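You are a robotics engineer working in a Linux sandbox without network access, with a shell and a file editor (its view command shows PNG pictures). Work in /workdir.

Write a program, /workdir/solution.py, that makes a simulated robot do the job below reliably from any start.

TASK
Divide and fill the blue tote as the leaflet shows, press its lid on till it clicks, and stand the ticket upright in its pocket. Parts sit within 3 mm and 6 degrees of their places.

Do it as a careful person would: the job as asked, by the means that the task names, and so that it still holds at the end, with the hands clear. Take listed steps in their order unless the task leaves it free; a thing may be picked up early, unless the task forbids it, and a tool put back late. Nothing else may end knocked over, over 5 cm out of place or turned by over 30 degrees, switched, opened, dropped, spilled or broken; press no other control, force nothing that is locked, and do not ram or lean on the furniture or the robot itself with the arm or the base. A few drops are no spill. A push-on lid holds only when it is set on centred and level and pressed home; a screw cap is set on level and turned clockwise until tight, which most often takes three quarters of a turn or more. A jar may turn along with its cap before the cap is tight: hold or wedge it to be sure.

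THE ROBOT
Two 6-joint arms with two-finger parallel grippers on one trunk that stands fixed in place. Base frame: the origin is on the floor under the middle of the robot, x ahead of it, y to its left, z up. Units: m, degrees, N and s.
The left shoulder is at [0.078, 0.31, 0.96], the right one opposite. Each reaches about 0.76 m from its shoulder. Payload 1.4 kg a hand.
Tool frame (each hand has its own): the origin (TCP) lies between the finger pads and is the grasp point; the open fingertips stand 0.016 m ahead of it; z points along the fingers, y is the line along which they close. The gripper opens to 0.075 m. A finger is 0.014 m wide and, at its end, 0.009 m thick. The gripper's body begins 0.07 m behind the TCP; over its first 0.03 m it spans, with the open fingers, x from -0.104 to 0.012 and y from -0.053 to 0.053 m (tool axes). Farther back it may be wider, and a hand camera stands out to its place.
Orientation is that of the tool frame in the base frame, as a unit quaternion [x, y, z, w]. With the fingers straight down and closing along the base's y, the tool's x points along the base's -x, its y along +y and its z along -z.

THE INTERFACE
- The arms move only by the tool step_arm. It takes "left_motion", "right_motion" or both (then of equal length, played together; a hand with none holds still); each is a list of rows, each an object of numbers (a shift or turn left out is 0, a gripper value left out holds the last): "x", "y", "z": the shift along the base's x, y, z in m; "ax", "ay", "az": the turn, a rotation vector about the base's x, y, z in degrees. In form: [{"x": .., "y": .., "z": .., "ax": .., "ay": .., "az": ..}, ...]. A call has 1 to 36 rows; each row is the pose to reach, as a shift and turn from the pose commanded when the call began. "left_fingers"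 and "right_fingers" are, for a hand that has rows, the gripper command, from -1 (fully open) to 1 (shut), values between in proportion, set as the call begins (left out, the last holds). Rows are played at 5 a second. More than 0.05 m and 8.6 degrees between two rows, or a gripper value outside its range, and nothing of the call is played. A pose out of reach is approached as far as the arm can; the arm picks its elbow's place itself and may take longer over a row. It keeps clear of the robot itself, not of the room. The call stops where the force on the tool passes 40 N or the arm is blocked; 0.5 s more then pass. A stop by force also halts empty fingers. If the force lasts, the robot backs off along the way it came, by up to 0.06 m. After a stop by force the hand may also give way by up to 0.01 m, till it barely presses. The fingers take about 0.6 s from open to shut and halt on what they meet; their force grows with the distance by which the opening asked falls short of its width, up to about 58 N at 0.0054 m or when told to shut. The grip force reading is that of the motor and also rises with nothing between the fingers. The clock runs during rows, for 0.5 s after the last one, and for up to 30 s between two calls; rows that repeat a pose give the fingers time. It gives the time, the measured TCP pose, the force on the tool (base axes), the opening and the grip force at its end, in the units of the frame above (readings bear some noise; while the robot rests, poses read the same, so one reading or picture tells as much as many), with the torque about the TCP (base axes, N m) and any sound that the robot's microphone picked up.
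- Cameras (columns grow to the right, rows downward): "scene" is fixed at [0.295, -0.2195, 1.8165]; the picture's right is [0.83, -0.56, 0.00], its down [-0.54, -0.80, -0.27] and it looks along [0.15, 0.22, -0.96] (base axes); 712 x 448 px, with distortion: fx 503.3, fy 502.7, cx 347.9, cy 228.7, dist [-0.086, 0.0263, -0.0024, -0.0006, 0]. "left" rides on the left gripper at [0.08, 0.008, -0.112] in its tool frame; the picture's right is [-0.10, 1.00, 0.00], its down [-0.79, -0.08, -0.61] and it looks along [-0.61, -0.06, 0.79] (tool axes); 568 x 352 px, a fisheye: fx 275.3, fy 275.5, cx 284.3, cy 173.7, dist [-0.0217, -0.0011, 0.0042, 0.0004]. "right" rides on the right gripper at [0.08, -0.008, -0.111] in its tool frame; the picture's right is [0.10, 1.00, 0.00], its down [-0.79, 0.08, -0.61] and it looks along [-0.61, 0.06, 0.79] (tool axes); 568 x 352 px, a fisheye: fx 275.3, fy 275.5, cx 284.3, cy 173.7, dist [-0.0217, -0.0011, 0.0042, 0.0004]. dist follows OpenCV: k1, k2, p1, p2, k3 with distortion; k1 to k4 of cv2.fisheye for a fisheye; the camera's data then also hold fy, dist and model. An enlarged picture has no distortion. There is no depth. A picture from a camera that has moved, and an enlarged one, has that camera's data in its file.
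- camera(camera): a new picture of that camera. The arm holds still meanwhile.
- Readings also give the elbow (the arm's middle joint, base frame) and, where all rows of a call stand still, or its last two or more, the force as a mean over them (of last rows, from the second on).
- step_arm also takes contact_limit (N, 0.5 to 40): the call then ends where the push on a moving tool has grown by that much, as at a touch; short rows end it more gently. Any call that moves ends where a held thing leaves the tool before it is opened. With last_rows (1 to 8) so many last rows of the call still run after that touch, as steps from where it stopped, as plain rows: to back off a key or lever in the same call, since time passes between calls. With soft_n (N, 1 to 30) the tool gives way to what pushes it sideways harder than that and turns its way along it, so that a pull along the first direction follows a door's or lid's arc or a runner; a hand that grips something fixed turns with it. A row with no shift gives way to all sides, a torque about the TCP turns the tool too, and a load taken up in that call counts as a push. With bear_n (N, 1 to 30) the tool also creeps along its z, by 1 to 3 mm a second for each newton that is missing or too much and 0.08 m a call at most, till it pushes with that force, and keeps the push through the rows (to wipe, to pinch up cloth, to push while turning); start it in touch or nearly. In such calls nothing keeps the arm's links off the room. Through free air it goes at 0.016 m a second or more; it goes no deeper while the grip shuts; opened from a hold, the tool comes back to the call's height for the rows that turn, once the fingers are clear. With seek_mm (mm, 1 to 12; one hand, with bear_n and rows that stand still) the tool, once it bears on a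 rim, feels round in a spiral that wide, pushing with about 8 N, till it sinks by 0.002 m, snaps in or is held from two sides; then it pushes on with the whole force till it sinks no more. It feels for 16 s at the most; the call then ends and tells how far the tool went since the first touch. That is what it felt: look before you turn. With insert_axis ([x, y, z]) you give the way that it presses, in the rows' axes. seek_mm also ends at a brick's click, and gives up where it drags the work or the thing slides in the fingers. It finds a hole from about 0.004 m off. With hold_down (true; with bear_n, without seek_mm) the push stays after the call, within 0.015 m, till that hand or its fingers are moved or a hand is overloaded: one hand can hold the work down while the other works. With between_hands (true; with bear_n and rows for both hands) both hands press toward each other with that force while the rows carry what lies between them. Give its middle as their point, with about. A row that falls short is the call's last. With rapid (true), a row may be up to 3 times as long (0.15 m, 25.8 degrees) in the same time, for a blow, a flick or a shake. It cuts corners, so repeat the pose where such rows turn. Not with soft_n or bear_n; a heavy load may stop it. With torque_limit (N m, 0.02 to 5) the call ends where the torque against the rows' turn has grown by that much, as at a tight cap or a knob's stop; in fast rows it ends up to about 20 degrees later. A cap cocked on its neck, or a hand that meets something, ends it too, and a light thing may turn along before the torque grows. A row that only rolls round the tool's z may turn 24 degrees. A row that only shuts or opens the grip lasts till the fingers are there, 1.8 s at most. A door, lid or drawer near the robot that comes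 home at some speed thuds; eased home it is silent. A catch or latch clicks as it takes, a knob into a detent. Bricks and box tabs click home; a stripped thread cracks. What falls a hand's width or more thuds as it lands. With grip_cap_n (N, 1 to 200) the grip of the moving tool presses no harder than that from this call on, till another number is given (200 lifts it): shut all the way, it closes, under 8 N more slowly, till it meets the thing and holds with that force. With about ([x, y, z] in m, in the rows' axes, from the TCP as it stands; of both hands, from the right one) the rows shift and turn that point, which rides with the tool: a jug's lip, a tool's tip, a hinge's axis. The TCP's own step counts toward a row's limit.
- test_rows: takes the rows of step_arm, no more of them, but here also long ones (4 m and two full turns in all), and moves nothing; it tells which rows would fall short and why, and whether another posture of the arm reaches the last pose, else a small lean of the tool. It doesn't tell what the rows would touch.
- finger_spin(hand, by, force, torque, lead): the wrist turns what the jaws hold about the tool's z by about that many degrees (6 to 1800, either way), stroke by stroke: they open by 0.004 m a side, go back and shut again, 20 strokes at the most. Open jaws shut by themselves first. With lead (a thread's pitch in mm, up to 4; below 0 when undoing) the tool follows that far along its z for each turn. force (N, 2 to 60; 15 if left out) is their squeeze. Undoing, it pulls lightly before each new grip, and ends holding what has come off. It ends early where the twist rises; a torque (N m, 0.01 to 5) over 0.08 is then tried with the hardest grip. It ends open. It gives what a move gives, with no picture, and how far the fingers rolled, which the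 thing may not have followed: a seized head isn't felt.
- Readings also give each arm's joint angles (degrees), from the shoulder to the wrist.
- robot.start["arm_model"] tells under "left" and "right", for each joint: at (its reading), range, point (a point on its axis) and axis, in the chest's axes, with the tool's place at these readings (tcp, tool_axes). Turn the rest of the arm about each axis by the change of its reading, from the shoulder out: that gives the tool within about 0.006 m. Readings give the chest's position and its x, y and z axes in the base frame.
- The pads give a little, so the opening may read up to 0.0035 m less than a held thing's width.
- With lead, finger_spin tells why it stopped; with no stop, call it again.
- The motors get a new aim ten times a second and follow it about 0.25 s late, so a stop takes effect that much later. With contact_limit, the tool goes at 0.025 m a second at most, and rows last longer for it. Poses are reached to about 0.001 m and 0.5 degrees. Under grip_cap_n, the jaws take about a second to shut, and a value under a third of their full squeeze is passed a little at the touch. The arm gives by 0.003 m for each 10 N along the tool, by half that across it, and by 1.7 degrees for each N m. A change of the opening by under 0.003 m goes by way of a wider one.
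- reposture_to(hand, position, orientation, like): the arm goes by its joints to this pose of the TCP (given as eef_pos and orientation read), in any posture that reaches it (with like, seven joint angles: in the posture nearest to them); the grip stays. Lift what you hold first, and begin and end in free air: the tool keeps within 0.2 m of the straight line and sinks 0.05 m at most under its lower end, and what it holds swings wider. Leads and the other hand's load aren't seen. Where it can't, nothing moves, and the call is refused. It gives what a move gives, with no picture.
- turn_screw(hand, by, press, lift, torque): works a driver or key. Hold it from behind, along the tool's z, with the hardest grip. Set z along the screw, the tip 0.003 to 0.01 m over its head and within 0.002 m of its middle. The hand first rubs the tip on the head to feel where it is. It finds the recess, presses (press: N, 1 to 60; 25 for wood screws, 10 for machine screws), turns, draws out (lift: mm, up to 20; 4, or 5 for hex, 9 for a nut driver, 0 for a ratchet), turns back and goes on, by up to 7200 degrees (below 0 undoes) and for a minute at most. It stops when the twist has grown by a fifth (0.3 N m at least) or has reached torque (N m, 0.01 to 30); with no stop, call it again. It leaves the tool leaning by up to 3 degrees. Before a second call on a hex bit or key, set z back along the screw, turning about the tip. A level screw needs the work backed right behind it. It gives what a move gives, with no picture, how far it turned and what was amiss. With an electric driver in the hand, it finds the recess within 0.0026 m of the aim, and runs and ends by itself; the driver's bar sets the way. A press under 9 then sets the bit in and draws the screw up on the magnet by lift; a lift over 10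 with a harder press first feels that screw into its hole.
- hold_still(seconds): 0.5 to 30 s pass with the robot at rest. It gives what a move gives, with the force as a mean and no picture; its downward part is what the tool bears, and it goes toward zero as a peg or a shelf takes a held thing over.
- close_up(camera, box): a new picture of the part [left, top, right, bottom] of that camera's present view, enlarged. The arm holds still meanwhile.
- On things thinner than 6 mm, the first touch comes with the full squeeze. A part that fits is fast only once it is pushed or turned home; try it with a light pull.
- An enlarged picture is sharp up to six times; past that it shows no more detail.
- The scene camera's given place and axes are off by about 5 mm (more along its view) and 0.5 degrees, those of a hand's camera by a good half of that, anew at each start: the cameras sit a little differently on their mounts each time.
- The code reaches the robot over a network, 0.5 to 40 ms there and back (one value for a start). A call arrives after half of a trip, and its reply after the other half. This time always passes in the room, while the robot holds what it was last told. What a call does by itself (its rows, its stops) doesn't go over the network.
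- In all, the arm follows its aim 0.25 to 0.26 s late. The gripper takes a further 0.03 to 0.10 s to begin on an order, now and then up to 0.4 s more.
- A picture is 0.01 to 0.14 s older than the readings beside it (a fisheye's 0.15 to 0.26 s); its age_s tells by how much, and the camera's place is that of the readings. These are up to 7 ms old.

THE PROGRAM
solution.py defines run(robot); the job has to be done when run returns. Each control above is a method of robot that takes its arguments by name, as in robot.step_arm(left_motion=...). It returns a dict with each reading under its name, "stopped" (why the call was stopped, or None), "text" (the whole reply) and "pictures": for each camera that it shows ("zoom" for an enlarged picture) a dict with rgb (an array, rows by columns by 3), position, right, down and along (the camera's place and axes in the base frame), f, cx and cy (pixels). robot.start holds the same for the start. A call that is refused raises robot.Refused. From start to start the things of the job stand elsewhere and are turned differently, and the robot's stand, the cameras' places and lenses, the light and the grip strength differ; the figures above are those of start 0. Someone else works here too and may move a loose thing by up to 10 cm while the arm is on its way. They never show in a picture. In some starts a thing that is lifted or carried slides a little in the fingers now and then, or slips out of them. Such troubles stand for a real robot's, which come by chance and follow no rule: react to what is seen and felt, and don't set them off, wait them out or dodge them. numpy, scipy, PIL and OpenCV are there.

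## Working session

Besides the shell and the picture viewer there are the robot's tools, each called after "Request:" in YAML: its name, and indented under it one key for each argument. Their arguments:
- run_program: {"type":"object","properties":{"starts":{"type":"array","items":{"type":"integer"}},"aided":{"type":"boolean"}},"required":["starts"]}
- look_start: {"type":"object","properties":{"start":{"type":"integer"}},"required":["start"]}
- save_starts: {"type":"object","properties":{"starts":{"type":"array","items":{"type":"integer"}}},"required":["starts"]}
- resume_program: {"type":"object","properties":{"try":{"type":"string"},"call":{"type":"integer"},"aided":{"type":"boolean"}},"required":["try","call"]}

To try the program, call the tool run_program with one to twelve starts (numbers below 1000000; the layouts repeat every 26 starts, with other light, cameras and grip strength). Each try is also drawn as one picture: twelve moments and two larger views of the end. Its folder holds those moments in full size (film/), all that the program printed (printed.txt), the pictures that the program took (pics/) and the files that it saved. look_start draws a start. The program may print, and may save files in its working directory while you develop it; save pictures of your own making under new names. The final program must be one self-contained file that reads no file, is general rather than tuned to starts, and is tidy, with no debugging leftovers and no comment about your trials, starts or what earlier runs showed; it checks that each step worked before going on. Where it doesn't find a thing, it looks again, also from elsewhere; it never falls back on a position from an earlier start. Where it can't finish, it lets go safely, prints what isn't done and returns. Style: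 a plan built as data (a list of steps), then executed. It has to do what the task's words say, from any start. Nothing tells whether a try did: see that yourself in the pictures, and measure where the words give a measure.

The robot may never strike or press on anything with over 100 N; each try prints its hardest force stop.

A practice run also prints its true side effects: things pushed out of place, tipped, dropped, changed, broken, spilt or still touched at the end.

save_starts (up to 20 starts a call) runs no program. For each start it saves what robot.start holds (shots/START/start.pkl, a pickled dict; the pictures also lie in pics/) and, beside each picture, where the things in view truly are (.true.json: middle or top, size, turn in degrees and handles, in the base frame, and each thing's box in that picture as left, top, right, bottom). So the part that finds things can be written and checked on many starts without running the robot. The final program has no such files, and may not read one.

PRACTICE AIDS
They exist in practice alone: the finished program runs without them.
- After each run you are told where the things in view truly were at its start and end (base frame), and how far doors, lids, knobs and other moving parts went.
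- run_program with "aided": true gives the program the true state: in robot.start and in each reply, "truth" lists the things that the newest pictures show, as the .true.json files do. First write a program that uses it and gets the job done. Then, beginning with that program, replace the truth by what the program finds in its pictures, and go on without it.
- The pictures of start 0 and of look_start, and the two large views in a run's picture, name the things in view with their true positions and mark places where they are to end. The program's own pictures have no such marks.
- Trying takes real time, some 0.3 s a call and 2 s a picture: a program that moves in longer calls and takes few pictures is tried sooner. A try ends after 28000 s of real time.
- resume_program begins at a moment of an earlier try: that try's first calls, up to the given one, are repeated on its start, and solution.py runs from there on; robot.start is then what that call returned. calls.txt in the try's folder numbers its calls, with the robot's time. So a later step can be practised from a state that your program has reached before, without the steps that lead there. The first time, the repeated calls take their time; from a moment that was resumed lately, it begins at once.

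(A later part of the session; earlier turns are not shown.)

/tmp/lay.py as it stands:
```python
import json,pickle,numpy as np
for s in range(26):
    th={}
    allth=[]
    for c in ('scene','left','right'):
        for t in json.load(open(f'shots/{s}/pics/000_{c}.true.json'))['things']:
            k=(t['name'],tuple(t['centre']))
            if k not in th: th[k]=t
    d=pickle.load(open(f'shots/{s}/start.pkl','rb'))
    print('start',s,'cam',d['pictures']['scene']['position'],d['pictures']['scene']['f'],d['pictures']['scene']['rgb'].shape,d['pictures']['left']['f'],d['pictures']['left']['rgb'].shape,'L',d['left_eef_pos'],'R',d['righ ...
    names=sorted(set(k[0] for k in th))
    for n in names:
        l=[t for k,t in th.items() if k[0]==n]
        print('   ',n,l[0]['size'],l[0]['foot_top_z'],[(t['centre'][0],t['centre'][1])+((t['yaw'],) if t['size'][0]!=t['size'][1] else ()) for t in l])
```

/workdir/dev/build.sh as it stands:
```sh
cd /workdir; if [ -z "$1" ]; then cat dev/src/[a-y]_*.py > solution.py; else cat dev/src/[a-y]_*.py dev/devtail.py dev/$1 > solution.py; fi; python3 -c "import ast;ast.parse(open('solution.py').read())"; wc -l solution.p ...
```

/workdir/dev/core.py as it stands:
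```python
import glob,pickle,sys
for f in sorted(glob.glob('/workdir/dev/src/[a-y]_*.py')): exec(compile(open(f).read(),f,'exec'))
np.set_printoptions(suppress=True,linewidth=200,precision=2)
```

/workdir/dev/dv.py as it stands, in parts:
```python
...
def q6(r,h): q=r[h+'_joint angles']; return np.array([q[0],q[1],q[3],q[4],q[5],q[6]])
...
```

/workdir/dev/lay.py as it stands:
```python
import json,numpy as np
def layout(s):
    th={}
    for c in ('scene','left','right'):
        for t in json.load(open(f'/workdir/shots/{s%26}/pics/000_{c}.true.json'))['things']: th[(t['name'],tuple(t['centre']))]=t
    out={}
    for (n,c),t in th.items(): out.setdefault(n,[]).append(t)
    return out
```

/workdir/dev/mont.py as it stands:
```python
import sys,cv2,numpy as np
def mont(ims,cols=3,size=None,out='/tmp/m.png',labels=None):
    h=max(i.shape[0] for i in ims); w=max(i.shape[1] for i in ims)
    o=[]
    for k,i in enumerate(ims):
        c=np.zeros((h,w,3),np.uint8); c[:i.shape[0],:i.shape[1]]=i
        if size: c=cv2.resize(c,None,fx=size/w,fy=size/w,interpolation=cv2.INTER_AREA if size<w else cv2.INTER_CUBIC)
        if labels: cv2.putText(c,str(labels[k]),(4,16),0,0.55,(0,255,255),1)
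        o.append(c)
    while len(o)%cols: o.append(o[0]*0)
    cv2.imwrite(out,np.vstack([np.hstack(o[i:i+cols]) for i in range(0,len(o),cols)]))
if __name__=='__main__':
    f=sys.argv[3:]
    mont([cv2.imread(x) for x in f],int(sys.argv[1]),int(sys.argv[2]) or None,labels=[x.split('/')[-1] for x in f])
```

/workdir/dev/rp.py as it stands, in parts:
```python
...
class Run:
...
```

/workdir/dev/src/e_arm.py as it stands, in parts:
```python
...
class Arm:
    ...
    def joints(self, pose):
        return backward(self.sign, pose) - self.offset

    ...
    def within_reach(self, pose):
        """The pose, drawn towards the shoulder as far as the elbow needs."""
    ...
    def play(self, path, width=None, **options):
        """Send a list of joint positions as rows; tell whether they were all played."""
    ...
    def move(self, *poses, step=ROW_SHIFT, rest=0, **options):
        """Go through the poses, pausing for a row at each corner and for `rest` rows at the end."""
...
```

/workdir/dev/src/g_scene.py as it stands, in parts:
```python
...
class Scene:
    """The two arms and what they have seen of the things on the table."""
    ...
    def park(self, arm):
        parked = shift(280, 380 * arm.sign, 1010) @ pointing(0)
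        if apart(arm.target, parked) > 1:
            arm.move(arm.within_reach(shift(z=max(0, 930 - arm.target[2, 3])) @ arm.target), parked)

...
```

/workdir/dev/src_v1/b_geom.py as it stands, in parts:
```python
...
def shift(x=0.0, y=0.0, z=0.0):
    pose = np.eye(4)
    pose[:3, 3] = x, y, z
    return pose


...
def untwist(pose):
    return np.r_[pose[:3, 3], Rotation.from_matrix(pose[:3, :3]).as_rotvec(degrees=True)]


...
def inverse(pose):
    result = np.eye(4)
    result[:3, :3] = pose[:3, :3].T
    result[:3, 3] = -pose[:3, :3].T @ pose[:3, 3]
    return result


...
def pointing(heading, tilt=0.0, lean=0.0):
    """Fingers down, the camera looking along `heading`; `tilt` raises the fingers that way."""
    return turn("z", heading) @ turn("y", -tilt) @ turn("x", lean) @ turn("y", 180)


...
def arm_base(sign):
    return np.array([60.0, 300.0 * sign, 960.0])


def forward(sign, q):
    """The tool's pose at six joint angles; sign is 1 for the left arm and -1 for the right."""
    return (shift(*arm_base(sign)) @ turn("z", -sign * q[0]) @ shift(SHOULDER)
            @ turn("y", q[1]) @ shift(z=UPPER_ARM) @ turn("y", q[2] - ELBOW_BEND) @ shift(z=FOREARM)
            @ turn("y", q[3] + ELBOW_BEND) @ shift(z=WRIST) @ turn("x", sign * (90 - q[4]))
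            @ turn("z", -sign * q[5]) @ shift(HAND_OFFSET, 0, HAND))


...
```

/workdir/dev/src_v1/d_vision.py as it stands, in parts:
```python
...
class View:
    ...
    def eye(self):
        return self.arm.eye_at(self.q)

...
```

Request:
run_program:
  starts: [14,3]
  aided: true

```text
start 14: the program ran to its end; ended at 279 s after 144 calls; force stops 0; side effects: pt ticket is still touched; picture: runs/023_start14/film.png
truly, at the start (base frame, m): blue tote middle [0.372, -0.007, 0.765], turned 89.0 degrees; long divider middle [0.372, 0.239, 0.765], turned -87.0 degrees; short divider middle [0.448, 0.243, 0.765], turned -87.0 degrees; long divider middle [0.41, 0.241, 0.765], turned -87.0 degrees; short divider middle [0.486, 0.245, 0.765], turned -87.0 degrees; blacked spacer tube middle [0.311, 0.14, 0.77], turned -178.0 degrees; blacked spacer tube middle [0.364, -0.26, 0.77], turned 132.0 degrees; blacked spacer tube middle [0.569, -0.312, 0.77], turned 119.0 degrees; grooved chrome ferrule middle [0.657, -0.237, 0.77], turned -59.0 degrees; grooved chrome ferrule middle [0.305, -0.162, 0.77], turned 143.0 degrees; grooved chrome ferrule middle [0.438, -0.3, 0.77], turned 68.0 degrees; anodised grip sleeve middle [0.481, -0.363, 0.77], turned -178.0 degrees; anodised grip sleeve middle [0.537, -0.14, 0.77], turned 5.0 degrees; anodised grip sleeve middle [0.366, -0.17, 0.77], turned 155.0 degrees; batch ticket middle [0.334, 0.238, 0.768], turned -87.0 degrees; tote lid middle [0.544, -0.01, 0.767], turned -90.0 degrees
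truly, at the end (base frame, m): blue tote middle [0.365, 0.0, 0.765], turned 121.0 degrees; long divider middle [0.372, 0.239, 0.765], turned -87.0 degrees; short divider middle [0.448, 0.243, 0.765], turned -87.0 degrees; long divider middle [0.41, 0.241, 0.765], turned -87.0 degrees; short divider middle [0.486, 0.244, 0.765], turned -87.0 degrees; blacked spacer tube middle [0.311, 0.14, 0.77], turned -178.0 degrees; blacked spacer tube middle [0.364, -0.26, 0.77], turned 132.0 degrees; blacked spacer tube middle [0.569, -0.312, 0.77], turned 119.0 degrees; grooved chrome ferrule middle [0.657, -0.237, 0.77], turned -59.0 degrees; grooved chrome ferrule middle [0.305, -0.162, 0.77], turned 143.0 degrees; grooved chrome ferrule middle [0.438, -0.3, 0.77], turned 68.0 degrees; anodised grip sleeve middle [0.481, -0.363, 0.77], turned -178.0 degrees; anodised grip sleeve middle [0.537, -0.14, 0.77], turned 5.0 degrees; anodised grip sleeve middle [0.366, -0.17, 0.77], turned 155.0 degrees; batch ticket middle [0.421, 0.035, 0.795], turned -59.0 degrees; tote lid middle [0.361, -0.003, 0.808], turned -59.0 degrees
.8, -0.2, 3.1]
#99 go (35, -60.5, 16.5, 10, 10) [ 25.7 -63.2  11.7 -37.1 -65.7  23.7] [ 9.5 11.   1.4] [5.8, -1.4, 2.1]
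#100 go (35, -61, 16, 0, 10) [ 29.  -62.6  19.1 -34.9 -62.9  21.3] [10.   2.   0.1] [-4.9, 3.4, 2.4]
#101 go (32.5, -62, 9, 0, 7) [ 27.7 -62.8  18.6 -36.3 -63.2  20.5] [8.3 1.7 0.3] [4.5, -1.4, 6.7]
#109 go [   1.9   -1.1   47.6 -126.4  126.4   -1.3]
#110 go (18, -68.5, 16.5, 10, 10) [ 16.  -68.8  16.1 -46.9 -71.   27.2] [ 9.9 10.2  1.1] [-0.4, 1.5, 0.8]
#111 go (20, -59.5, 16.5, 10, 10) [ 17.7 -66.6   8.7 -45.2 -69.   19.9] [ 9.5 10.3  1.3] [6.1, -0.9, 1.3]
#112 go (35, -60.5, 16.5, 10, 10) [ 22.5 -67.5   8.8 -40.2 -70.1  21.4] [ 8.6 11.5  1.4] [5.4, -2.8, 0.8]
#113 go (35, -61, 16, 0, 10) [ 30.7 -66.3  13.3 -33.3 -66.8  14.2] [8.8 0.8 0.3] [-5.3, 3.2, 1.2]
#114 go (32.5, -62, 9, 0, 7) [ 31.8 -66.4   1.8 -32.2 -67.1   1.5] [ 6.7 -0.2  0.6] [7.1, -2.3, 0.5]
#124 go [   2.    -1.1   47.6 -126.5  126.5   -1.1]
#125 go (18, -68.5, 16.5, 10, 10) [ 19.3 -66.7  16.2 -43.7 -68.5  26.8] [10.2  9.7  0.8] [-1.4, 0.7, 0.4]
#126 go (20, -59.5, 16.5, 10, 10) [ 18.4 -63.   13.7 -44.6 -65.1  24.6] [10. 10.  1.] [5.4, -0.2, 2.2]
#127 go (35, -60.5, 16.5, 10, 10) [ 22.7 -64.4  11.  -40.  -66.6  23.6] [ 9.1 11.5  1.1] [5.1, -1.8, 2.1]
#128 go (35, -61, 16, 0, 10) [ 30.2 -62.1  19.1 -33.8 -62.5  20.6] [10.   1.4  0.2] [-4.8, 3.4, 2.5]
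#129 go (32.5, -62, 9, 0, 7) [ 28.5 -63.4  19.1 -35.5 -64.   20.5] [8.2 1.3 0.5] [2.1, 1.2, 6.5]
#137 go [   1.6   -1.1   44.6 -125.7  126.    -2.6]
#138 go (18, -68.5, 16.5, 10, 10) [ 18.6 -68.6  15.5 -44.4 -70.5  26.2] [9.8 9.8 0.8] [-0.6, 0.9, 1.3]
#139 go (20, -59.5, 16.5, 10, 10) [ 19.3 -67.5  10.5 -43.6 -69.8  21.6] [ 9.3 10.2  1.3] [6.7, 0.2, 1.7]
#140 go (35, -60.5, 16.5, 10, 10) [ 21.6 -67.8  10.1 -41.  -70.1  23. ] [ 8.3 11.8  1.2] [6.2, -2.1, 1.5]
#141 go (35, -61, 16, 0, 10) [ 30.4 -66.9  11.3 -33.6 -67.5  13.1] [8.8 1.7 0.5] [-3.6, 2.5, 0.4]
#142 go (32.5, -62, 9, 0, 7) [ 32.6 -66.7   2.6 -31.4 -67.3   2.7] [6.6 0.1 0.5] [4.6, -0.4, 1.0]
Traceback (most recent call last):
  File "solution.py", line 1276, in run
    try: main(PROXY)
         ~~~~^^^^^^^
  File "solution.py", line 1284, in main
    w.ready_lid(); w.close_tote(); w.pocket_ticket(); w.park(w.left); w.park(w.right)
                                   ~~~~~~~~~~~~~~~^^
  File "solution.py", line 1219, in pocket_ticket
    raise Trouble("the ticket doesn't go into the pocket")
<run_path>.Trouble: the ticket doesn't go into the pocket
calls 144 time 279.4

start 3: the program ran to its end; ended at 136 s after 57 calls; force stops 0; side effects: none; picture: runs/023_start3/film.png
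truly, at the start (base frame, m): blue tote middle [0.38, 0.044, 0.765], turned -92.0 degrees; long divider middle [0.393, 0.262, 0.765], turned -73.0 degrees; short divider middle [0.466, 0.284, 0.765], turned -73.0 degrees; long divider middle [0.429, 0.273, 0.765], turned -73.0 degrees; short divider middle [0.502, 0.295, 0.765], turned -73.0 degrees; blacked spacer tube middle [0.268, 0.073, 0.77], turned -153.0 degrees; blacked spacer tube middle [0.315, -0.099, 0.77], turned 11.0 degrees; blacked spacer tube middle [0.366, -0.234, 0.77], turned 95.0 degrees; grooved chrome ferrule middle [0.333, -0.337, 0.77], turned 104.0 degrees; grooved chrome ferrule middle [0.316, -0.196, 0.77], turned -109.0 degrees; grooved chrome ferrule middle [0.521, 0.148, 0.77], turned -131.0 degrees; anodised grip sleeve middle [0.558, -0.295, 0.77], turned 42.0 degrees; anodised grip sleeve middle [0.558, -0.088, 0.77], turned 24.0 degrees; anodised grip sleeve middle [0.429, -0.189, 0.77], turned 79.0 degrees; batch ticket middle [0.356, 0.251, 0.768], turned -73.0 degrees; tote lid middle [0.551, 0.032, 0.767], turned -88.0 degrees
truly, at the end (base frame, m): blue tote middle [0.382, 0.042, 0.765], turned -50.0 degrees; long divider middle [0.393, 0.262, 0.765], turned -73.0 degrees; short divider middle [0.466, 0.284, 0.765], turned -73.0 degrees; long divider middle [0.429, 0.273, 0.765], turned -73.0 degrees; short divider middle [0.502, 0.295, 0.765], turned -73.0 degrees; blacked spacer tube middle [0.268, 0.073, 0.77], turned -153.0 degrees; blacked spacer tube middle [0.315, -0.099, 0.77], turned 11.0 degrees; blacked spacer tube middle [0.366, -0.234, 0.77], turned 95.0 degrees; grooved chrome ferrule middle [0.333, -0.337, 0.77], turned 104.0 degrees; grooved chrome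 ferrule middle [0.316, -0.196, 0.77], turned -109.0 degrees; grooved chrome ferrule middle [0.521, 0.148, 0.77], turned -131.0 degrees; anodised grip sleeve middle [0.558, -0.295, 0.77], turned 42.0 degrees; anodised grip sleeve middle [0.558, -0.088, 0.77], turned 24.0 degrees; anodised grip sleeve middle [0.429, -0.189, 0.77], turned 79.0 degrees; batch ticket middle [0.356, 0.251, 0.768], turned -73.0 degrees; tote lid middle [0.544, 0.018, 0.767], turned -79.0 degrees
#33 YAW -93.57851151414337 -52.981215677448105 [np.float64(11.09828606301696), np.float64(12.069326124024006)]
#42 width 2.3
#48 TAKE lid right 34 2.7
#56 width 62.8
  #57 stopped in row 9 (right hand): the held thing left the tool; the commanded pose is now the measured one []
Traceback (most recent call last):
  File "solution.py", line 977, in take
    grip.arm.lift(85)
    ~~~~~~~~~~~~~^^^^
  File "solution.py", line 575, in lift
    return self.play([backward(self.sign, self.aim)] + [q + slack for q in path + path[-1:]], **options)
           ~~~~~~~~~^^^^^^^^^^^^^^^^^^^^^^^^^^^^^^^^^^^^^^^^^^^^^^^^^^^^^^^^^^^^^^^^^^^^^^^^^^^^^^^^^^^^
  File "solution.py", line 526, in play
    raise Trouble(f"the {self.side} arm stopped: {self.reply['stopped']}")
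<run_path>.Trouble: the right arm stopped: stopped in row 9 (right hand): the held thing left the tool; the commanded pose is now the measured one
calls 57 time 135.7
```

```bash
cd /workdir/dev; sed -n '96,101p' ../runs/023_start14/calls.txt | cut -c1-400; grep -E "^#(8[0-9]|9[0-9]|10[01]) " ../runs/023_start14/notes.txt; python3 - <<'E'
from rp import *
r=Run('023_start14')
print(r.calls[98]['text'])
E
```

```text
96 202.7 s close_up
97 204.4 s step_arm
98 205.9 s step_arm
99 207.4 s step_arm
100 208.9 s step_arm
101 210.5 s step_arm
#80 hover rack [-1.   2.7  0.3  0.1 -0.5 -0.1]
#81 miss [-0.   0.2 -0.2  0.   0.3  0.1] [ 0.   4.1  3.5 -7.6  0.   0. ]
#82 hover rack [-1.5  0.2  0.7 -0.2 -0.1 -0.1]
#83 down [-0.1 -0.7 -2.  -0.2 -0.1 -0.1]
#84 width 62.8
#87 miss [ 0.1  0.3 -0.4  0.7 -0.2  0. ] [  0.    0.1  12.3 -12.4   0.    0. ]
#88 hover tote [ 0.6 -3.  -0.2  0.4  1.   0.1]
#89 miss [ 0.  -0.3 -0.6  0.7 -0.2  0. ] [  0.    3.    7.2 -10.2   0.    0. ]
#90 hover tote [ 2.7  0.   5.4  0.  -0.3 -0. ]
#91 miss [ 0.1 -0.1  0.2 -0.4 -0.1 -0.1] [  0.    3.1   7.1 -10.2   0.    0. ]
#92 hover tote [ 1.3 -0.1 -0.3 -0.  -0.5 -0.3]
#93 miss [ 0.1  0.1 -0.4  0.2 -0.3 -0.1] [  0.    3.    7.2 -10.2   0.    0. ]
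#94 hover tote [ 2.  -1.2  1.4 -0.2 -0.2 -0.3]
#95 miss [-0.1 -0.1 -0.3  0.4  0.  -0.1] [  0.    3.1   7.2 -10.2   0.    0. ]
#96 hover tote [ 0.5  0.1  1.4  0.  -0.1 -0.1]
#96 go [   2.    -1.    47.7 -126.6  126.6   -1. ]
#97 go (18, -68.5, 16.5, 10, 10) [ 17.6 -68.   17.2 -45.4 -69.8  28.1] [10.  10.   0.8] [0.2, 0.8, -0.2]
#98 go (20, -59.5, 16.5, 10, 10) [ 18.9 -65.5  13.3 -44.  -67.9  24.5] [ 9.9 10.2  1.3] [5.8, -0.2, 3.1]
#99 go (35, -60.5, 16.5, 10, 10) [ 25.7 -63.2  11.7 -37.1 -65.7  23.7] [ 9.5 11.   1.4] [5.8, -1.4, 2.1]
#100 go (35, -61, 16, 0, 10) [ 29.  -62.6  19.1 -34.9 -62.9  21.3] [10.   2.   0.1] [-4.9, 3.4, 2.4]
#101 go (32.5, -62, 9, 0, 7) [ 27.7 -62.8  18.6 -36.3 -63.2  20.5] [8.3 1.7 0.3] [4.5, -1.4, 6.7]
time: 205.9
left_eef_pos: [0.436, 0.0313, 0.8104]
left_orientation: [-0.267, 0.953, -0.125, -0.075]
left_ft_force: [5.8, -0.2, 3.1]
left_mean force: [6.5, -0.21, 2.27]
left_ft_torque: [0.03, -0.07, -0.04]
left_width: 0.0628
left_grip_force: 53.9
left_joint angles: [25.2, 52.7, 0.0, 70.7, 53.7, 73.6, 56.9]
left_elbow: [0.2685, 0.2017, 1.1199]
right_eef_pos: [0.2891, -0.3812, 1.0014]
right_orientation: [-0.009, 1.0, -0.024, 0.008]
right_ft_force: [2.0, 0.3, 0.5]
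right_mean force: [2.07, -0.41, 0.65]
right_ft_torque: [0.0, -0.01, -0.01]
right_width: 0.0
right_grip_force: 41.7
right_joint angles: [-15.1, 1.4, 0.0, 98.4, 78.6, 92.4, -16.2]
right_elbow: [0.0853, -0.3049, 1.2236]
left joints allow a turn about the tool's z of: [180.0, -60.0]
chest position: [0.0004, -0.0003, 0.9611]
chest axes: [[1.0, 0.0, 0.0], [0.0, 1.0, 0.0], [0.0, 0.0, 1.0]]
```

View /workdir/runs/023_start14/film.png

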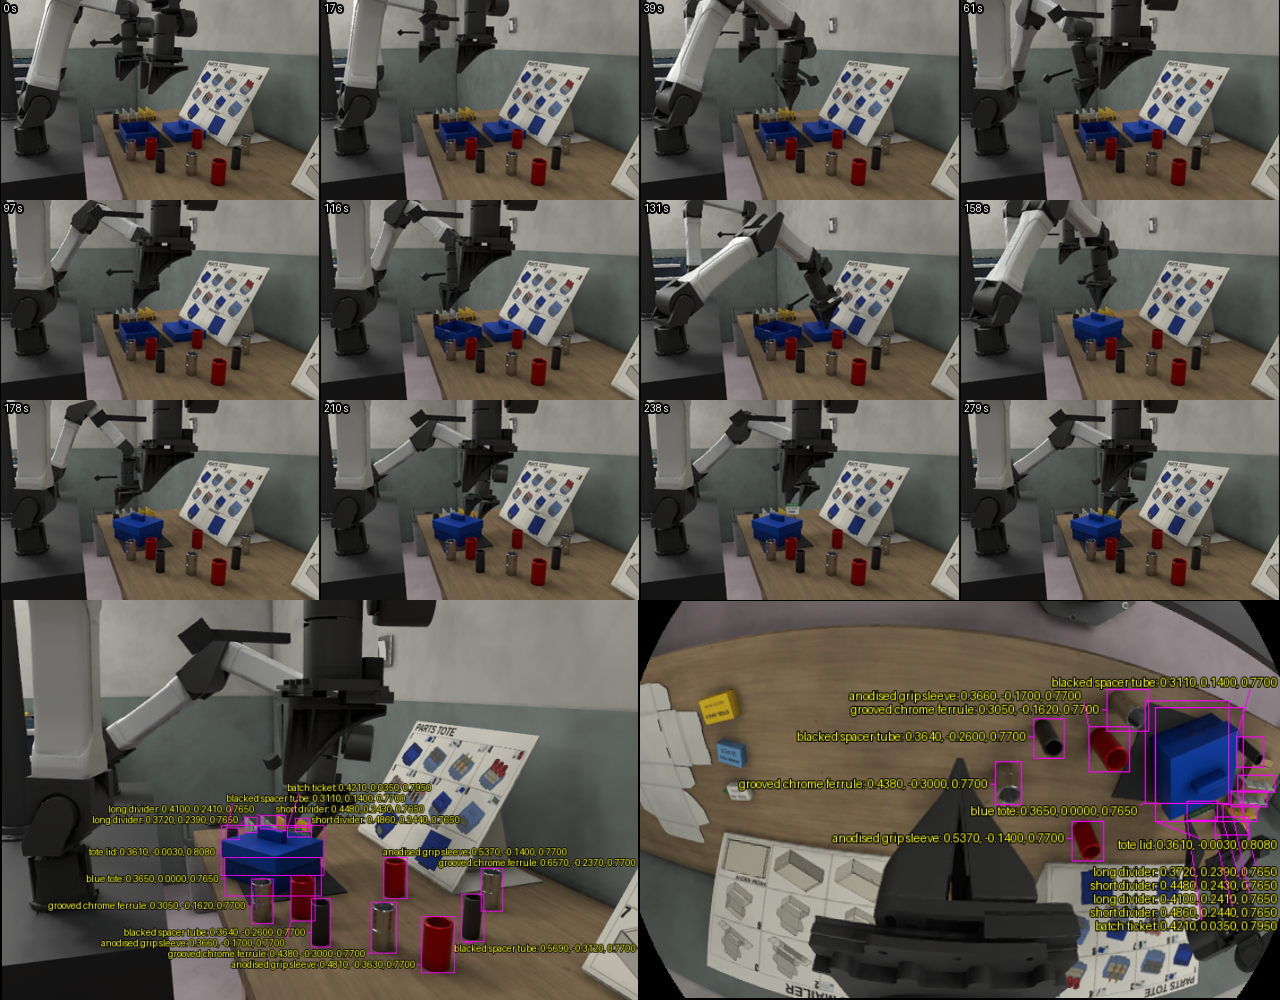

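```bash
cd /workdir/dev; cat > x14.py <<'E'
def main(robot):
    w=Scene(robot); out=[]
    for arm in w.arms:
        for r,tilt in ((470,5),(560,25)):
            pose=shift(*(arm_base(arm.sign)[:2]+r*np.array([np.cos(.2),-arm.sign*np.sin(.2)])),900)@pointing(-arm.sign*11,tilt)
            pose=arm.within_reach(pose); q0=arm.joints(pose)
            arm.move(shift(z=30)@pose if False else arm.within_reach(shift(z=30)@pose),rest=1); arm.move(pose,step=10,rest=2)
            rec=[]
            for d in list(np.arange(0,2.1,.4))+list(np.arange(1.6,-2.1,-.4))+list(np.arange(-1.6,2.1,.4))+[-2,2,0,-1,0,1,0]:
                arm.play([q0+d*np.array([1,1,-1,1,1,1])]*3); rec.append(np.r_[d,arm.q-q0,arm.reply[arm.side+'_ft_force']])
            out.append((arm.side,r,q0,np.array(rec)))
        w.park(arm)
    pickle.dump(out,open('fr.pkl','wb'))
E
sh build.sh x14.py
```

```text
1291 solution.py
```

Request:
run_program:
  starts: [14,3,7]
  aided: true

```text
start 14: the program ran to its end; ended at 169 s after 142 calls; force stops 0; side effects: none; picture: runs/024_start14/film.png
truly, at the start (base frame, m): blue tote middle [0.372, -0.007, 0.765], turned 89.0 degrees; long divider middle [0.372, 0.239, 0.765], turned -87.0 degrees; short divider middle [0.448, 0.243, 0.765], turned -87.0 degrees; long divider middle [0.41, 0.241, 0.765], turned -87.0 degrees; short divider middle [0.486, 0.245, 0.765], turned -87.0 degrees; blacked spacer tube middle [0.311, 0.14, 0.77], turned -178.0 degrees; blacked spacer tube middle [0.364, -0.26, 0.77], turned 132.0 degrees; blacked spacer tube middle [0.569, -0.312, 0.77], turned 119.0 degrees; grooved chrome ferrule middle [0.657, -0.237, 0.77], turned -59.0 degrees; grooved chrome ferrule middle [0.305, -0.162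, 0.77], turned 143.0 degrees; grooved chrome ferrule middle [0.438, -0.3, 0.77], turned 68.0 degrees; anodised grip sleeve middle [0.481, -0.363, 0.77], turned -178.0 degrees; anodised grip sleeve middle [0.537, -0.14, 0.77], turned 5.0 degrees; anodised grip sleeve middle [0.366, -0.17, 0.77], turned 155.0 degrees; batch ticket middle [0.334, 0.238, 0.768], turned -87.0 degrees; tote lid middle [0.544, -0.01, 0.767], turned -90.0 degrees
truly, at the end (base frame, m): blue tote middle [0.372, -0.007, 0.765], turned 89.0 degrees; long divider middle [0.372, 0.239, 0.765], turned -87.0 degrees; short divider middle [0.448, 0.243, 0.765], turned -87.0 degrees; long divider middle [0.41, 0.241, 0.765], turned -87.0 degrees; short divider middle [0.486, 0.245, 0.765], turned -87.0 degrees; blacked spacer tube middle [0.311, 0.14, 0.77], turned -178.0 degrees; blacked spacer tube middle [0.364, -0.26, 0.77], turned 132.0 degrees; blacked spacer tube middle [0.569, -0.312, 0.77], turned 119.0 degrees; grooved chrome ferrule middle [0.657, -0.237, 0.77], turned -59.0 degrees; grooved chrome ferrule middle [0.305, -0.162, 0.77], turned 143.0 degrees; grooved chrome ferrule middle [0.438, -0.3, 0.77], turned 68.0 degrees; anodised grip sleeve middle [0.481, -0.363, 0.77], turned -178.0 degrees; anodised grip sleeve middle [0.537, -0.14, 0.77], turned 5.0 degrees; anodised grip sleeve middle [0.366, -0.17, 0.77], turned 155.0 degrees; batch ticket middle [0.334, 0.238, 0.768], turned -87.0 degrees; tote lid middle [0.544, -0.01, 0.767], turned -90.0 degrees
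calls 142 time 169.3

start 3: the program ran to its end; ended at 185 s after 142 calls; force stops 0; side effects: none; picture: runs/024_start3/film.png
truly, at the start (base frame, m): blue tote middle [0.38, 0.044, 0.765], turned -92.0 degrees; long divider middle [0.393, 0.262, 0.765], turned -73.0 degrees; short divider middle [0.466, 0.284, 0.765], turned -73.0 degrees; long divider middle [0.429, 0.273, 0.765], turned -73.0 degrees; short divider middle [0.502, 0.295, 0.765], turned -73.0 degrees; blacked spacer tube middle [0.268, 0.073, 0.77], turned -153.0 degrees; blacked spacer tube middle [0.315, -0.099, 0.77], turned 11.0 degrees; blacked spacer tube middle [0.366, -0.234, 0.77], turned 95.0 degrees; grooved chrome ferrule middle [0.333, -0.337, 0.77], turned 104.0 degrees; grooved chrome ferrule middle [0.316, -0.196, 0.77], turned -109.0 degrees; grooved chrome ferrule middle [0.521, 0.148, 0.77], turned -131.0 degrees; anodised grip sleeve middle [0.558, -0.295, 0.77], turned 42.0 degrees; anodised grip sleeve middle [0.558, -0.088, 0.77], turned 24.0 degrees; anodised grip sleeve middle [0.429, -0.189, 0.77], turned 79.0 degrees; batch ticket middle [0.356, 0.251, 0.768], turned -73.0 degrees; tote lid middle [0.551, 0.032, 0.767], turned -88.0 degrees
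truly, at the end (base frame, m): blue tote middle [0.38, 0.044, 0.765], turned -92.0 degrees; long divider middle [0.393, 0.262, 0.765], turned -73.0 degrees; short divider middle [0.466, 0.284, 0.765], turned -73.0 degrees; long divider middle [0.429, 0.273, 0.765], turned -73.0 degrees; short divider middle [0.502, 0.295, 0.765], turned -73.0 degrees; blacked spacer tube middle [0.268, 0.073, 0.77], turned -153.0 degrees; blacked spacer tube middle [0.315, -0.099, 0.77], turned 11.0 degrees; blacked spacer tube middle [0.366, -0.234, 0.77], turned 95.0 degrees; grooved chrome ferrule middle [0.333, -0.337, 0.77], turned 104.0 degrees; grooved chrome ferrule middle [0.316, -0.196, 0.77], turned -109.0 degrees; grooved chrome ferrule middle [0.521, 0.148, 0.77], turned -131.0 degrees; anodised grip sleeve middle [0.558, -0.295, 0.77], turned 42.0 degrees; anodised grip sleeve middle [0.558, -0.088, 0.77], turned 24.0 degrees; anodised grip sleeve middle [0.429, -0.189, 0.77], turned 79.0 degrees; batch ticket middle [0.356, 0.251, 0.768], turned -73.0 degrees; tote lid middle [0.551, 0.032, 0.767], turned -88.0 degrees
calls 142 time 184.6

start 7: the program ran to its end; ended at 173 s after 142 calls; force stops 0; side effects: none; picture: runs/024_start7/film.png
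truly, at the start (base frame, m): blue tote middle [0.307, 0.045, 0.765], turned -60.0 degrees; long divider middle [0.345, 0.284, 0.765], turned -86.0 degrees; short divider middle [0.421, 0.289, 0.765], turned -86.0 degrees; long divider middle [0.383, 0.286, 0.765], turned -86.0 degrees; short divider middle [0.459, 0.292, 0.765], turned -86.0 degrees; blacked spacer tube middle [0.391, -0.267, 0.77], turned 19.0 degrees; blacked spacer tube middle [0.507, -0.068, 0.77], turned 140.0 degrees; blacked spacer tube middle [0.563, -0.317, 0.77], turned -46.0 degrees; grooved chrome ferrule middle [0.271, -0.134, 0.77], turned -123.0 degrees; grooved chrome ferrule middle [0.227, -0.282, 0.77], turned 7.0 degrees; grooved chrome ferrule middle [0.383, -0.206, 0.77], turned 88.0 degrees; anodised grip sleeve middle [0.257, -0.216, 0.77], turned -142.0 degrees; anodised grip sleeve middle [0.501, -0.191, 0.77], turned 13.0 degrees; anodised grip sleeve middle [0.544, -0.253, 0.77], turned 89.0 degrees; batch ticket middle [0.307, 0.281, 0.768], turned -86.0 degrees; tote lid middle [0.507, 0.108, 0.767], turned -98.0 degrees
truly, at the end (base frame, m): blue tote middle [0.307, 0.045, 0.765], turned -60.0 degrees; long divider middle [0.345, 0.284, 0.765], turned -86.0 degrees; short divider middle [0.421, 0.289, 0.765], turned -86.0 degrees; long divider middle [0.383, 0.286, 0.765], turned -86.0 degrees; short divider middle [0.459, 0.292, 0.765], turned -86.0 degrees; blacked spacer tube middle [0.391, -0.267, 0.77], turned 19.0 degrees; blacked spacer tube middle [0.507, -0.068, 0.77], turned 140.0 degrees; blacked spacer tube middle [0.563, -0.317, 0.77], turned -46.0 degrees; grooved chrome ferrule middle [0.271, -0.134, 0.77], turned -123.0 degrees; grooved chrome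 ferrule middle [0.227, -0.282, 0.77], turned 7.0 degrees; grooved chrome ferrule middle [0.383, -0.206, 0.77], turned 88.0 degrees; anodised grip sleeve middle [0.257, -0.216, 0.77], turned -142.0 degrees; anodised grip sleeve middle [0.501, -0.191, 0.77], turned 13.0 degrees; anodised grip sleeve middle [0.544, -0.253, 0.77], turned 89.0 degrees; batch ticket middle [0.307, 0.281, 0.768], turned -86.0 degrees; tote lid middle [0.507, 0.108, 0.767], turned -98.0 degrees
calls 142 time 173.1
```

```bash
cd /workdir/dev; cat > a3.py <<'E'
from core import *
S=np.array([1,1,-1,1,1,1])
np.set_printoptions(precision=2)
for k,st in enumerate((14,3,7)):
    out=pickle.load(open(f'../runs/024_start{st}/fr.pkl','rb'))
    for side,r,q0,rec in out:
        lag=(rec[:,1:7]-rec[:,:1]*S)*S   # actual - command, in the sense of d
        up=lag[23:26].mean(0); dn=lag[13:16].mean(0)
        print(st,side,r,'band',dn-up,'centre',(dn+up)/2*S,' big',lag[26]-lag[27])
        if k==0 and side=='left' and r==470: print(np.c_[rec[:,0],rec[:,1:7]*S,rec[:,7:]])
E
python3 a3.py
```

```text
14 left 470 band [0.6  1.6  0.47 0.33 1.17 0.83] centre [-0.06  0.53 -0.48  0.29  0.01 -0.05]  big [0.3 3.2 2.9 2.1 0.6 0.8]
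[[ 0.    0.07 -0.84  0.32  0.35  0.26  0.17  0.2  -0.5   0.9 ]
 [ 0.4   0.27 -0.84 -0.28 -0.05  0.36  0.27  0.2  -0.2   0.3 ]
 [ 0.8   0.47  0.06  0.52  0.65  0.46  0.37 -6.1   1.9  -1.  ]
 [ 1.2   0.87  0.36  0.62  0.75  0.66  0.47 -6.7   1.6  -1.6 ]
 [ 1.6   1.27  0.66  1.02  1.05  0.96  1.17 -7.    2.6  -1.  ]
 [ 2.    1.57  1.36  1.92  1.75  1.26  1.57 -6.1   1.6  -0.7 ]
 [ 1.6   1.47  1.56  2.52  1.85  1.26  1.57  1.8   0.    1.4 ]
 [ 1.2   1.37  1.36  1.32  1.05  1.26  1.57  1.2  -1.3   0.5 ]
 [ 0.8   1.07  1.46  1.02  0.95  0.96  1.37  4.8  -1.7   0.5 ]
 [ 0.4   0.57  1.36  0.82  0.75  0.76  0.67  5.8  -1.8   0.5 ]
 [ 0.    0.27  0.96  0.02  0.15  0.46  0.57  4.6  -1.8  -0.9 ]
 [-0.4  -0.13  0.76  0.22 -0.05  0.16 -0.03 -1.7  -0.1  -1.6 ]
 [-0.8  -0.53  0.46 -0.18 -0.55 -0.14 -0.13  6.8  -1.4   0.6 ]
 [-1.2  -0.93 -0.14 -1.18 -1.05 -0.54 -0.83 -0.7  -0.8  -1.3 ]
 [-1.6  -1.43 -0.24 -0.68 -1.05 -1.04 -1.43 -1.7   0.2  -0.9 ]
 [-2.   -1.73 -0.44 -0.78 -1.35 -1.44 -1.43  3.7  -0.2   0.3 ]
 [-1.6  -1.63 -1.24 -2.68 -2.15 -1.34 -1.43 -7.    1.7  -2.8 ]
 [-1.2  -1.43 -1.24 -1.48 -1.35 -1.34 -1.43 -1.1   0.4  -0.7 ]
 [-0.8  -1.13 -1.24 -0.68 -0.75 -1.04 -1.23 -6.    1.7  -1.8 ]
 [-0.4  -0.93 -1.24 -0.98 -0.95 -1.04 -1.03  3.4  -0.4   1.1 ]
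 [-0.   -0.43 -0.94 -0.48 -0.25 -0.44 -0.43  1.4  -0.1   1.2 ]
 [ 0.4   0.07 -0.74 -0.38 -0.05 -0.24 -0.23 -3.7   1.2  -0.7 ]
 [ 0.8   0.37  0.46  1.22  0.95  0.16  0.27 -8.7   2.4  -1.5 ]
 [ 1.2   0.77  0.96  1.22  1.05  0.46  0.67  4.   -0.4   1.7 ]
 [ 1.6   1.27  1.26  1.92  1.75  1.26  1.27 -5.9   2.   -0.6 ]
 [ 2.    1.67  1.76  2.42  2.35  1.36  1.47 -6.2   1.8  -1.8 ]
 [-2.   -1.93 -0.74 -1.38 -1.55 -1.74 -1.73  6.3  -2.    1.3 ]
 [ 2.    1.77  0.06 -0.28  0.35  1.66  1.47 -6.6   1.6  -1.2 ]
 [ 0.    0.17  0.26 -1.38 -0.75  0.16  0.37  1.7   0.   -0.5 ]
 [-1.   -0.83 -0.24 -1.18 -1.15 -0.44 -0.73  6.5  -1.3   0.6 ]
 [ 0.   -0.23 -0.24 -0.78 -0.35 -0.14 -0.23 -3.9   1.3  -1.1 ]
 [ 1.    0.77  0.36  0.92  0.65  0.66  0.47 -0.9   0.6   0.9 ]
 [ 0.    0.37  0.36  0.72  0.35  0.26  0.27 -2.7   0.5   0.3 ]]
14 left 560 band [0.53 1.53 0.23 0.27 1.   0.87] centre [-0.02 -0.08  0.41 -0.22 -0.07 -0.01]  big [0.2 1.9 0.3 0.5 0.6 0.9]
14 right 470 band [0.67 1.63 0.1  0.4  1.3  1.07] centre [-0.03  0.21 -0.1   0.05 -0.12 -0.1 ]  big [ 0.4  2.1 -0.1  0.8  1.1  0.9]
14 right 560 band [0.27 2.43 3.53 2.4  0.5  0.53] centre [-0.02 -0.03  1.23 -0.78 -0.02 -0.01]  big [ 0.4  1.5 -1.6 -0.8  0.7  0.8]
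3 left 470 band [ 0.53  0.8  -2.53 -1.23  0.67  0.8 ] centre [ 0.2  -0.04  0.85 -0.66  0.03  0.14]  big [0.5 2.6 0.9 1.1 0.5 0.6]
3 left 560 band [ 0.6  -0.37 -4.   -2.3   0.8   0.6 ] centre [ 0.22  0.07  1.06 -0.77  0.06  0.13]  big [ 0.4 -0.9 -2.3 -1.4  0.7  0.9]
3 right 470 band [0.63 2.33 2.83 1.9  1.2  1.07] centre [ 0.05 -0.2   1.63 -1.06 -0.04  0.  ]  big [0.2 2.7 2.  1.3 0.8 0.8]
3 right 560 band [ 0.53  1.17 -1.27 -0.63  1.    0.77] centre [ 0.02 -0.4   2.   -1.27 -0.04 -0.02]  big [0.4 2.6 0.9 0.9 1.1 0.9]
7 left 470 band [ 0.47  0.73 -1.1   0.37  1.07  0.73] centre [-0.06  0.43 -0.4  -0.2  -0.07 -0.03]  big [ 0.2  1.9 -0.5  0.8  0.9  0.9]
7 left 560 band [0.5  1.97 2.07 1.03 0.93 0.97] centre [ 0.03  0.4  -0.3   0.2   0.03  0.01]  big [0.1 1.9 1.2 1.  0.6 0.8]
7 right 470 band [ 0.6   0.5  -0.7   1.67  0.7   0.93] centre [ 0.    0.38  0.1  -0.98 -0.05 -0.06]  big [0.4 1.9 0.7 1.3 0.8 1. ]
7 right 560 band [0.33 0.9  1.93 1.77 0.57 0.63] centre [-0.02  0.04 -0.5   0.4  -0.02 -0.02]  big [0.3 3.5 2.6 2.1 0.4 0.6]
```

```bash
cd /workdir/dev; cat > a4.py <<'E'
from dv import *
S=np.array([1,1,-1,1,1,1])
np.set_printoptions(precision=2)
def jac(sign,q):
    T=forward(sign,q); J=[]
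    for d in np.eye(6)*1e-3:
        U=forward(sign,q+d); J.append(np.r_[(U-T)[:3,3]/1e3,np.radians(untwist(U@inverse(T))[3:])]/np.radians(1e-3))
    return np.array(J).T
if __name__=='__main__':
  st=14
  out=pickle.load(open(f'../runs/024_start{st}/fr.pkl','rb')); calls=pickle.load(open(f'../runs/024_start{st}/log.pkl','rb'))[1]
  side,r,q0,rec=out[0]; print(q0,[o[2] for o in out])
  for row,(n,c) in zip(rec,calls[2:]):
    q=q6(c,side); w=np.r_[c[side+'_ft_force'],c[side+'_ft_torque']]; want=forward(1,q0+row[0]*S)
    print('%5.1f'%row[0],(q-q0-row[0]*S),'tau',-jac(1,q).T@w,'err',np.round((forward(1,q)-want)[:3,3],1),np.round(1e3*np.array(c[side+'_eef_pos'])-forward(1,q)[:3,3],1),c['time'])
E
python3 a4.py
```

```text
[11.43 58.64 34.72 81.65 90.04  0.43] [array([11.43, 58.64, 34.72, 81.65, 90.04,  0.43]), array([11.48, 61.38, 30.97, 62.65, 90.2 ,  0.44]), array([11.43, 58.64, 34.72, 81.65, 90.04,  0.43]), array([11.48, 61.38, 30.97, 62.65, 90.2 ,  0.44])]
  0.0 [ 0.07 -0.84 -0.32  0.35  0.26  0.17] tau [-0.14  0.43  0.27  0.06  0.06 -0.09] err [ 0.4 -0.   7.9] [ 2.  -0.3 -0.7] 4.8
  0.4 [-0.13 -1.24  0.68 -0.45 -0.04 -0.13] tau [-0.08  0.11  0.07  0.01  0.03  0.  ] err [1.  0.9 6.8] [-0.1  0.2  0.8] 6.1
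  0.8 [-0.33 -0.74  0.28 -0.15 -0.34 -0.43] tau [ 0.22 -0.8  -1.45 -1.5  -0.07  0.1 ] err [0.8 1.9 4.6] [ 1.2 -1.2 -0.7] 7.2
  1.2 [-0.33 -0.84  0.58 -0.45 -0.54 -0.73] tau [ 0.07 -1.1  -1.68 -1.6   0.01  0.01] err [1.1 1.5 4.1] [ 0.2 -0.1 -0.1] 8.3
  1.6 [-0.33 -0.94  0.58 -0.55 -0.64 -0.43] tau [ 0.44 -0.91 -1.68 -1.78 -0.13  0.09] err [1.6 0.9 4.8] [ 1.4  0.2 -1.2] 9.4
  2.0 [-0.43 -0.64  0.08 -0.25 -0.74 -0.43] tau [ 0.06 -0.66 -1.33 -1.46  0.03  0.05] err [1.8 1.3 4.5] [-0.5 -0.5 -0.1] 10.6
  1.6 [-0.13 -0.04 -0.92  0.25 -0.34 -0.03] tau [ 0.14  0.73  0.64  0.38 -0.02  0.05] err [ 2.1 -0.3  3.9] [ 0.7  1.  -0.3] 11.7
  1.2 [ 0.17  0.16 -0.12 -0.15  0.06  0.37] tau [-0.45  0.29  0.37  0.31  0.17 -0.07] err [ 0.5 -1.6 -0.9] [ 0.7  1.2 -0.3] 12.8
  0.8 [ 0.27  0.66 -0.22  0.15  0.16  0.57] tau [-0.29  0.53  1.08  1.17  0.07 -0.04] err [-1.1 -2.  -4.3] [2.1 0.7 0.7] 13.9
  0.4 [ 0.17  0.96 -0.42  0.35  0.36  0.27] tau [-0.17  0.61  1.29  1.43  0.04 -0.13] err [-1.2 -0.3 -5.8] [ 0.5  0.5 -0. ] 15.0
  0.0 [ 0.27  0.96 -0.02  0.15  0.46  0.57] tau [-0.34 -0.07  0.78  1.21  0.1  -0.09] err [-1.9 -0.9 -7.4] [ 1.6 -0.2  0.2] 16.1
 -0.4 [ 0.27  1.16 -0.62  0.35  0.56  0.37] tau [-0.16 -0.8  -0.66 -0.34  0.03 -0.06] err [-0.8 -0.7 -6.6] [ 0.8 -0.4 -0.2] 17.3
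 -0.8 [ 0.27  1.26 -0.62  0.25  0.66  0.67] tau [-0.02  0.72  1.52  1.67 -0.05 -0.02] err [-0.4 -0.7 -7.4] [ 1.2 -0.2 -0.9] 18.4
 -1.2 [ 0.27  1.06 -0.02  0.15  0.66  0.37] tau [-0.39 -0.63 -0.41 -0.11  0.1  -0.08] err [-1.8 -0.3 -8.3] [0.8 0.2 0.2] 19.5
 -1.6 [ 0.17  1.36 -0.92  0.55  0.56  0.17] tau [-0.   -0.5  -0.53 -0.38 -0.01 -0.05] err [-0.5  0.2 -7. ] [ 1.3 -0.7  1. ] 20.6
 -2.0 [ 0.27  1.56 -1.22  0.65  0.56  0.57] tau [ 0.28  0.38  0.82  0.91 -0.13 -0.04] err [-0.3 -1.  -7.3] [-0.4  1.1 -1.1] 21.7
 -1.6 [-0.03  0.36  1.08 -0.55  0.26  0.17] tau [ 0.22 -1.64 -2.04 -1.62 -0.1   0.01] err [-1.7  1.2 -7.4] [0.8 0.  0.4] 23.1
 -1.2 [-0.23 -0.04  0.28 -0.15 -0.14 -0.23] tau [ 0.06 -0.39 -0.4  -0.28 -0.05  0.04] err [-0.   1.7 -0.9] [ 0.8 -1.  -1.2] 24.2
 -0.8 [-0.33 -0.44 -0.12  0.05 -0.24 -0.43] tau [ 0.21 -1.09 -1.57 -1.42 -0.08  0.08] err [1.  2.2 3.9] [-0.3 -0.8  0.5] 25.3
 -0.4 [-0.53 -0.84  0.58 -0.55 -0.64 -0.63] tau [ 0.1   0.7   0.94  0.83 -0.01  0.03] err [1.7 2.7 4.1] [ 1.3 -1.2 -0.2] 26.4
 -0.0 [-0.43 -0.94  0.48 -0.25 -0.44 -0.43] tau [0.04 0.57 0.5  0.27 0.01 0.04] err [0.8 2.5 5.4] [ 1.7 -0.2 -0.6] 27.5
  0.4 [-0.33 -1.14  0.78 -0.45 -0.64 -0.63] tau [ 0.11 -0.54 -0.93 -0.94 -0.03  0.11] err [0.6 1.3 5.7] [-0.7 -0.1  0.6] 28.6
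  0.8 [-0.43 -0.34 -0.42  0.15 -0.64 -0.53] tau [ 0.25 -1.13 -2.01 -2.08 -0.03  0.04] err [1.5 1.8 4.3] [ 0.1 -0.6 -1.3] 29.8
  1.2 [-0.43 -0.24 -0.02 -0.15 -0.74 -0.53] tau [ 0.2   0.99  1.13  0.9  -0.01  0.02] err [1.3 1.6 1.8] [1.3 0.4 0.3] 30.9
  1.6 [-0.33 -0.34 -0.32  0.15 -0.34 -0.33] tau [ 0.24 -0.62 -1.31 -1.46 -0.08  0.11] err [1.2 1.8 3.9] [ 0.7 -0.2 -0.7] 32.0
  2.0 [-0.33 -0.24 -0.42  0.35 -0.64 -0.53] tau [ 0.13 -1.18 -1.61 -1.48 -0.01  0.07] err [0.5 1.2 3.6] [0.3 0.2 0.3] 33.1
 -2.0 [ 0.07  1.26 -0.62  0.45  0.26  0.27] tau [-0.37  0.96  1.58  1.54  0.18 -0.09] err [-1.   0.2 -7.4] [-0.6  1.4  0.3] 34.2
  2.0 [-0.23 -1.94  2.28 -1.65 -0.34 -0.53] tau [-0.   -0.92 -1.58 -1.58  0.01  0.06] err [1.5 1.  5.5] [ 0.2  0.3 -0.7] 35.4
  0.0 [ 0.17  0.26  1.38 -0.75  0.16  0.37] tau [ 0.21 -0.1   0.24  0.43 -0.08 -0.03] err [-2.2 -0.8 -7.8] [0.8 0.4 0.2] 36.5
 -1.0 [ 0.17  0.76  0.18 -0.15  0.56  0.27] tau [ 0.01  0.63  1.42  1.54 -0.02 -0.04] err [-0.8  0.2 -6.8] [-0.1  0.7 -0.6] 37.6
  0.0 [-0.23 -0.24  0.78 -0.35 -0.14 -0.23] tau [ 0.18 -0.71 -1.02 -0.93 -0.05  0.08] err [-0.6  1.8 -1.4] [ 1.6 -0.2  1.2] 38.7
  1.0 [-0.23 -0.64  0.08 -0.35 -0.34 -0.53] tau [ 0.14  0.31 -0.03 -0.3  -0.03  0.07] err [2.1 0.9 4.5] [-0.3  0.2  0.2] 39.9
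  0.0 [ 0.37  0.36 -0.72  0.35  0.26  0.27] tau [ 0.   -0.02 -0.46 -0.67 -0.01 -0.03] err [ 0.1 -2.5  0.1] [ 0.4 -0.6 -1. ] 41.0
```

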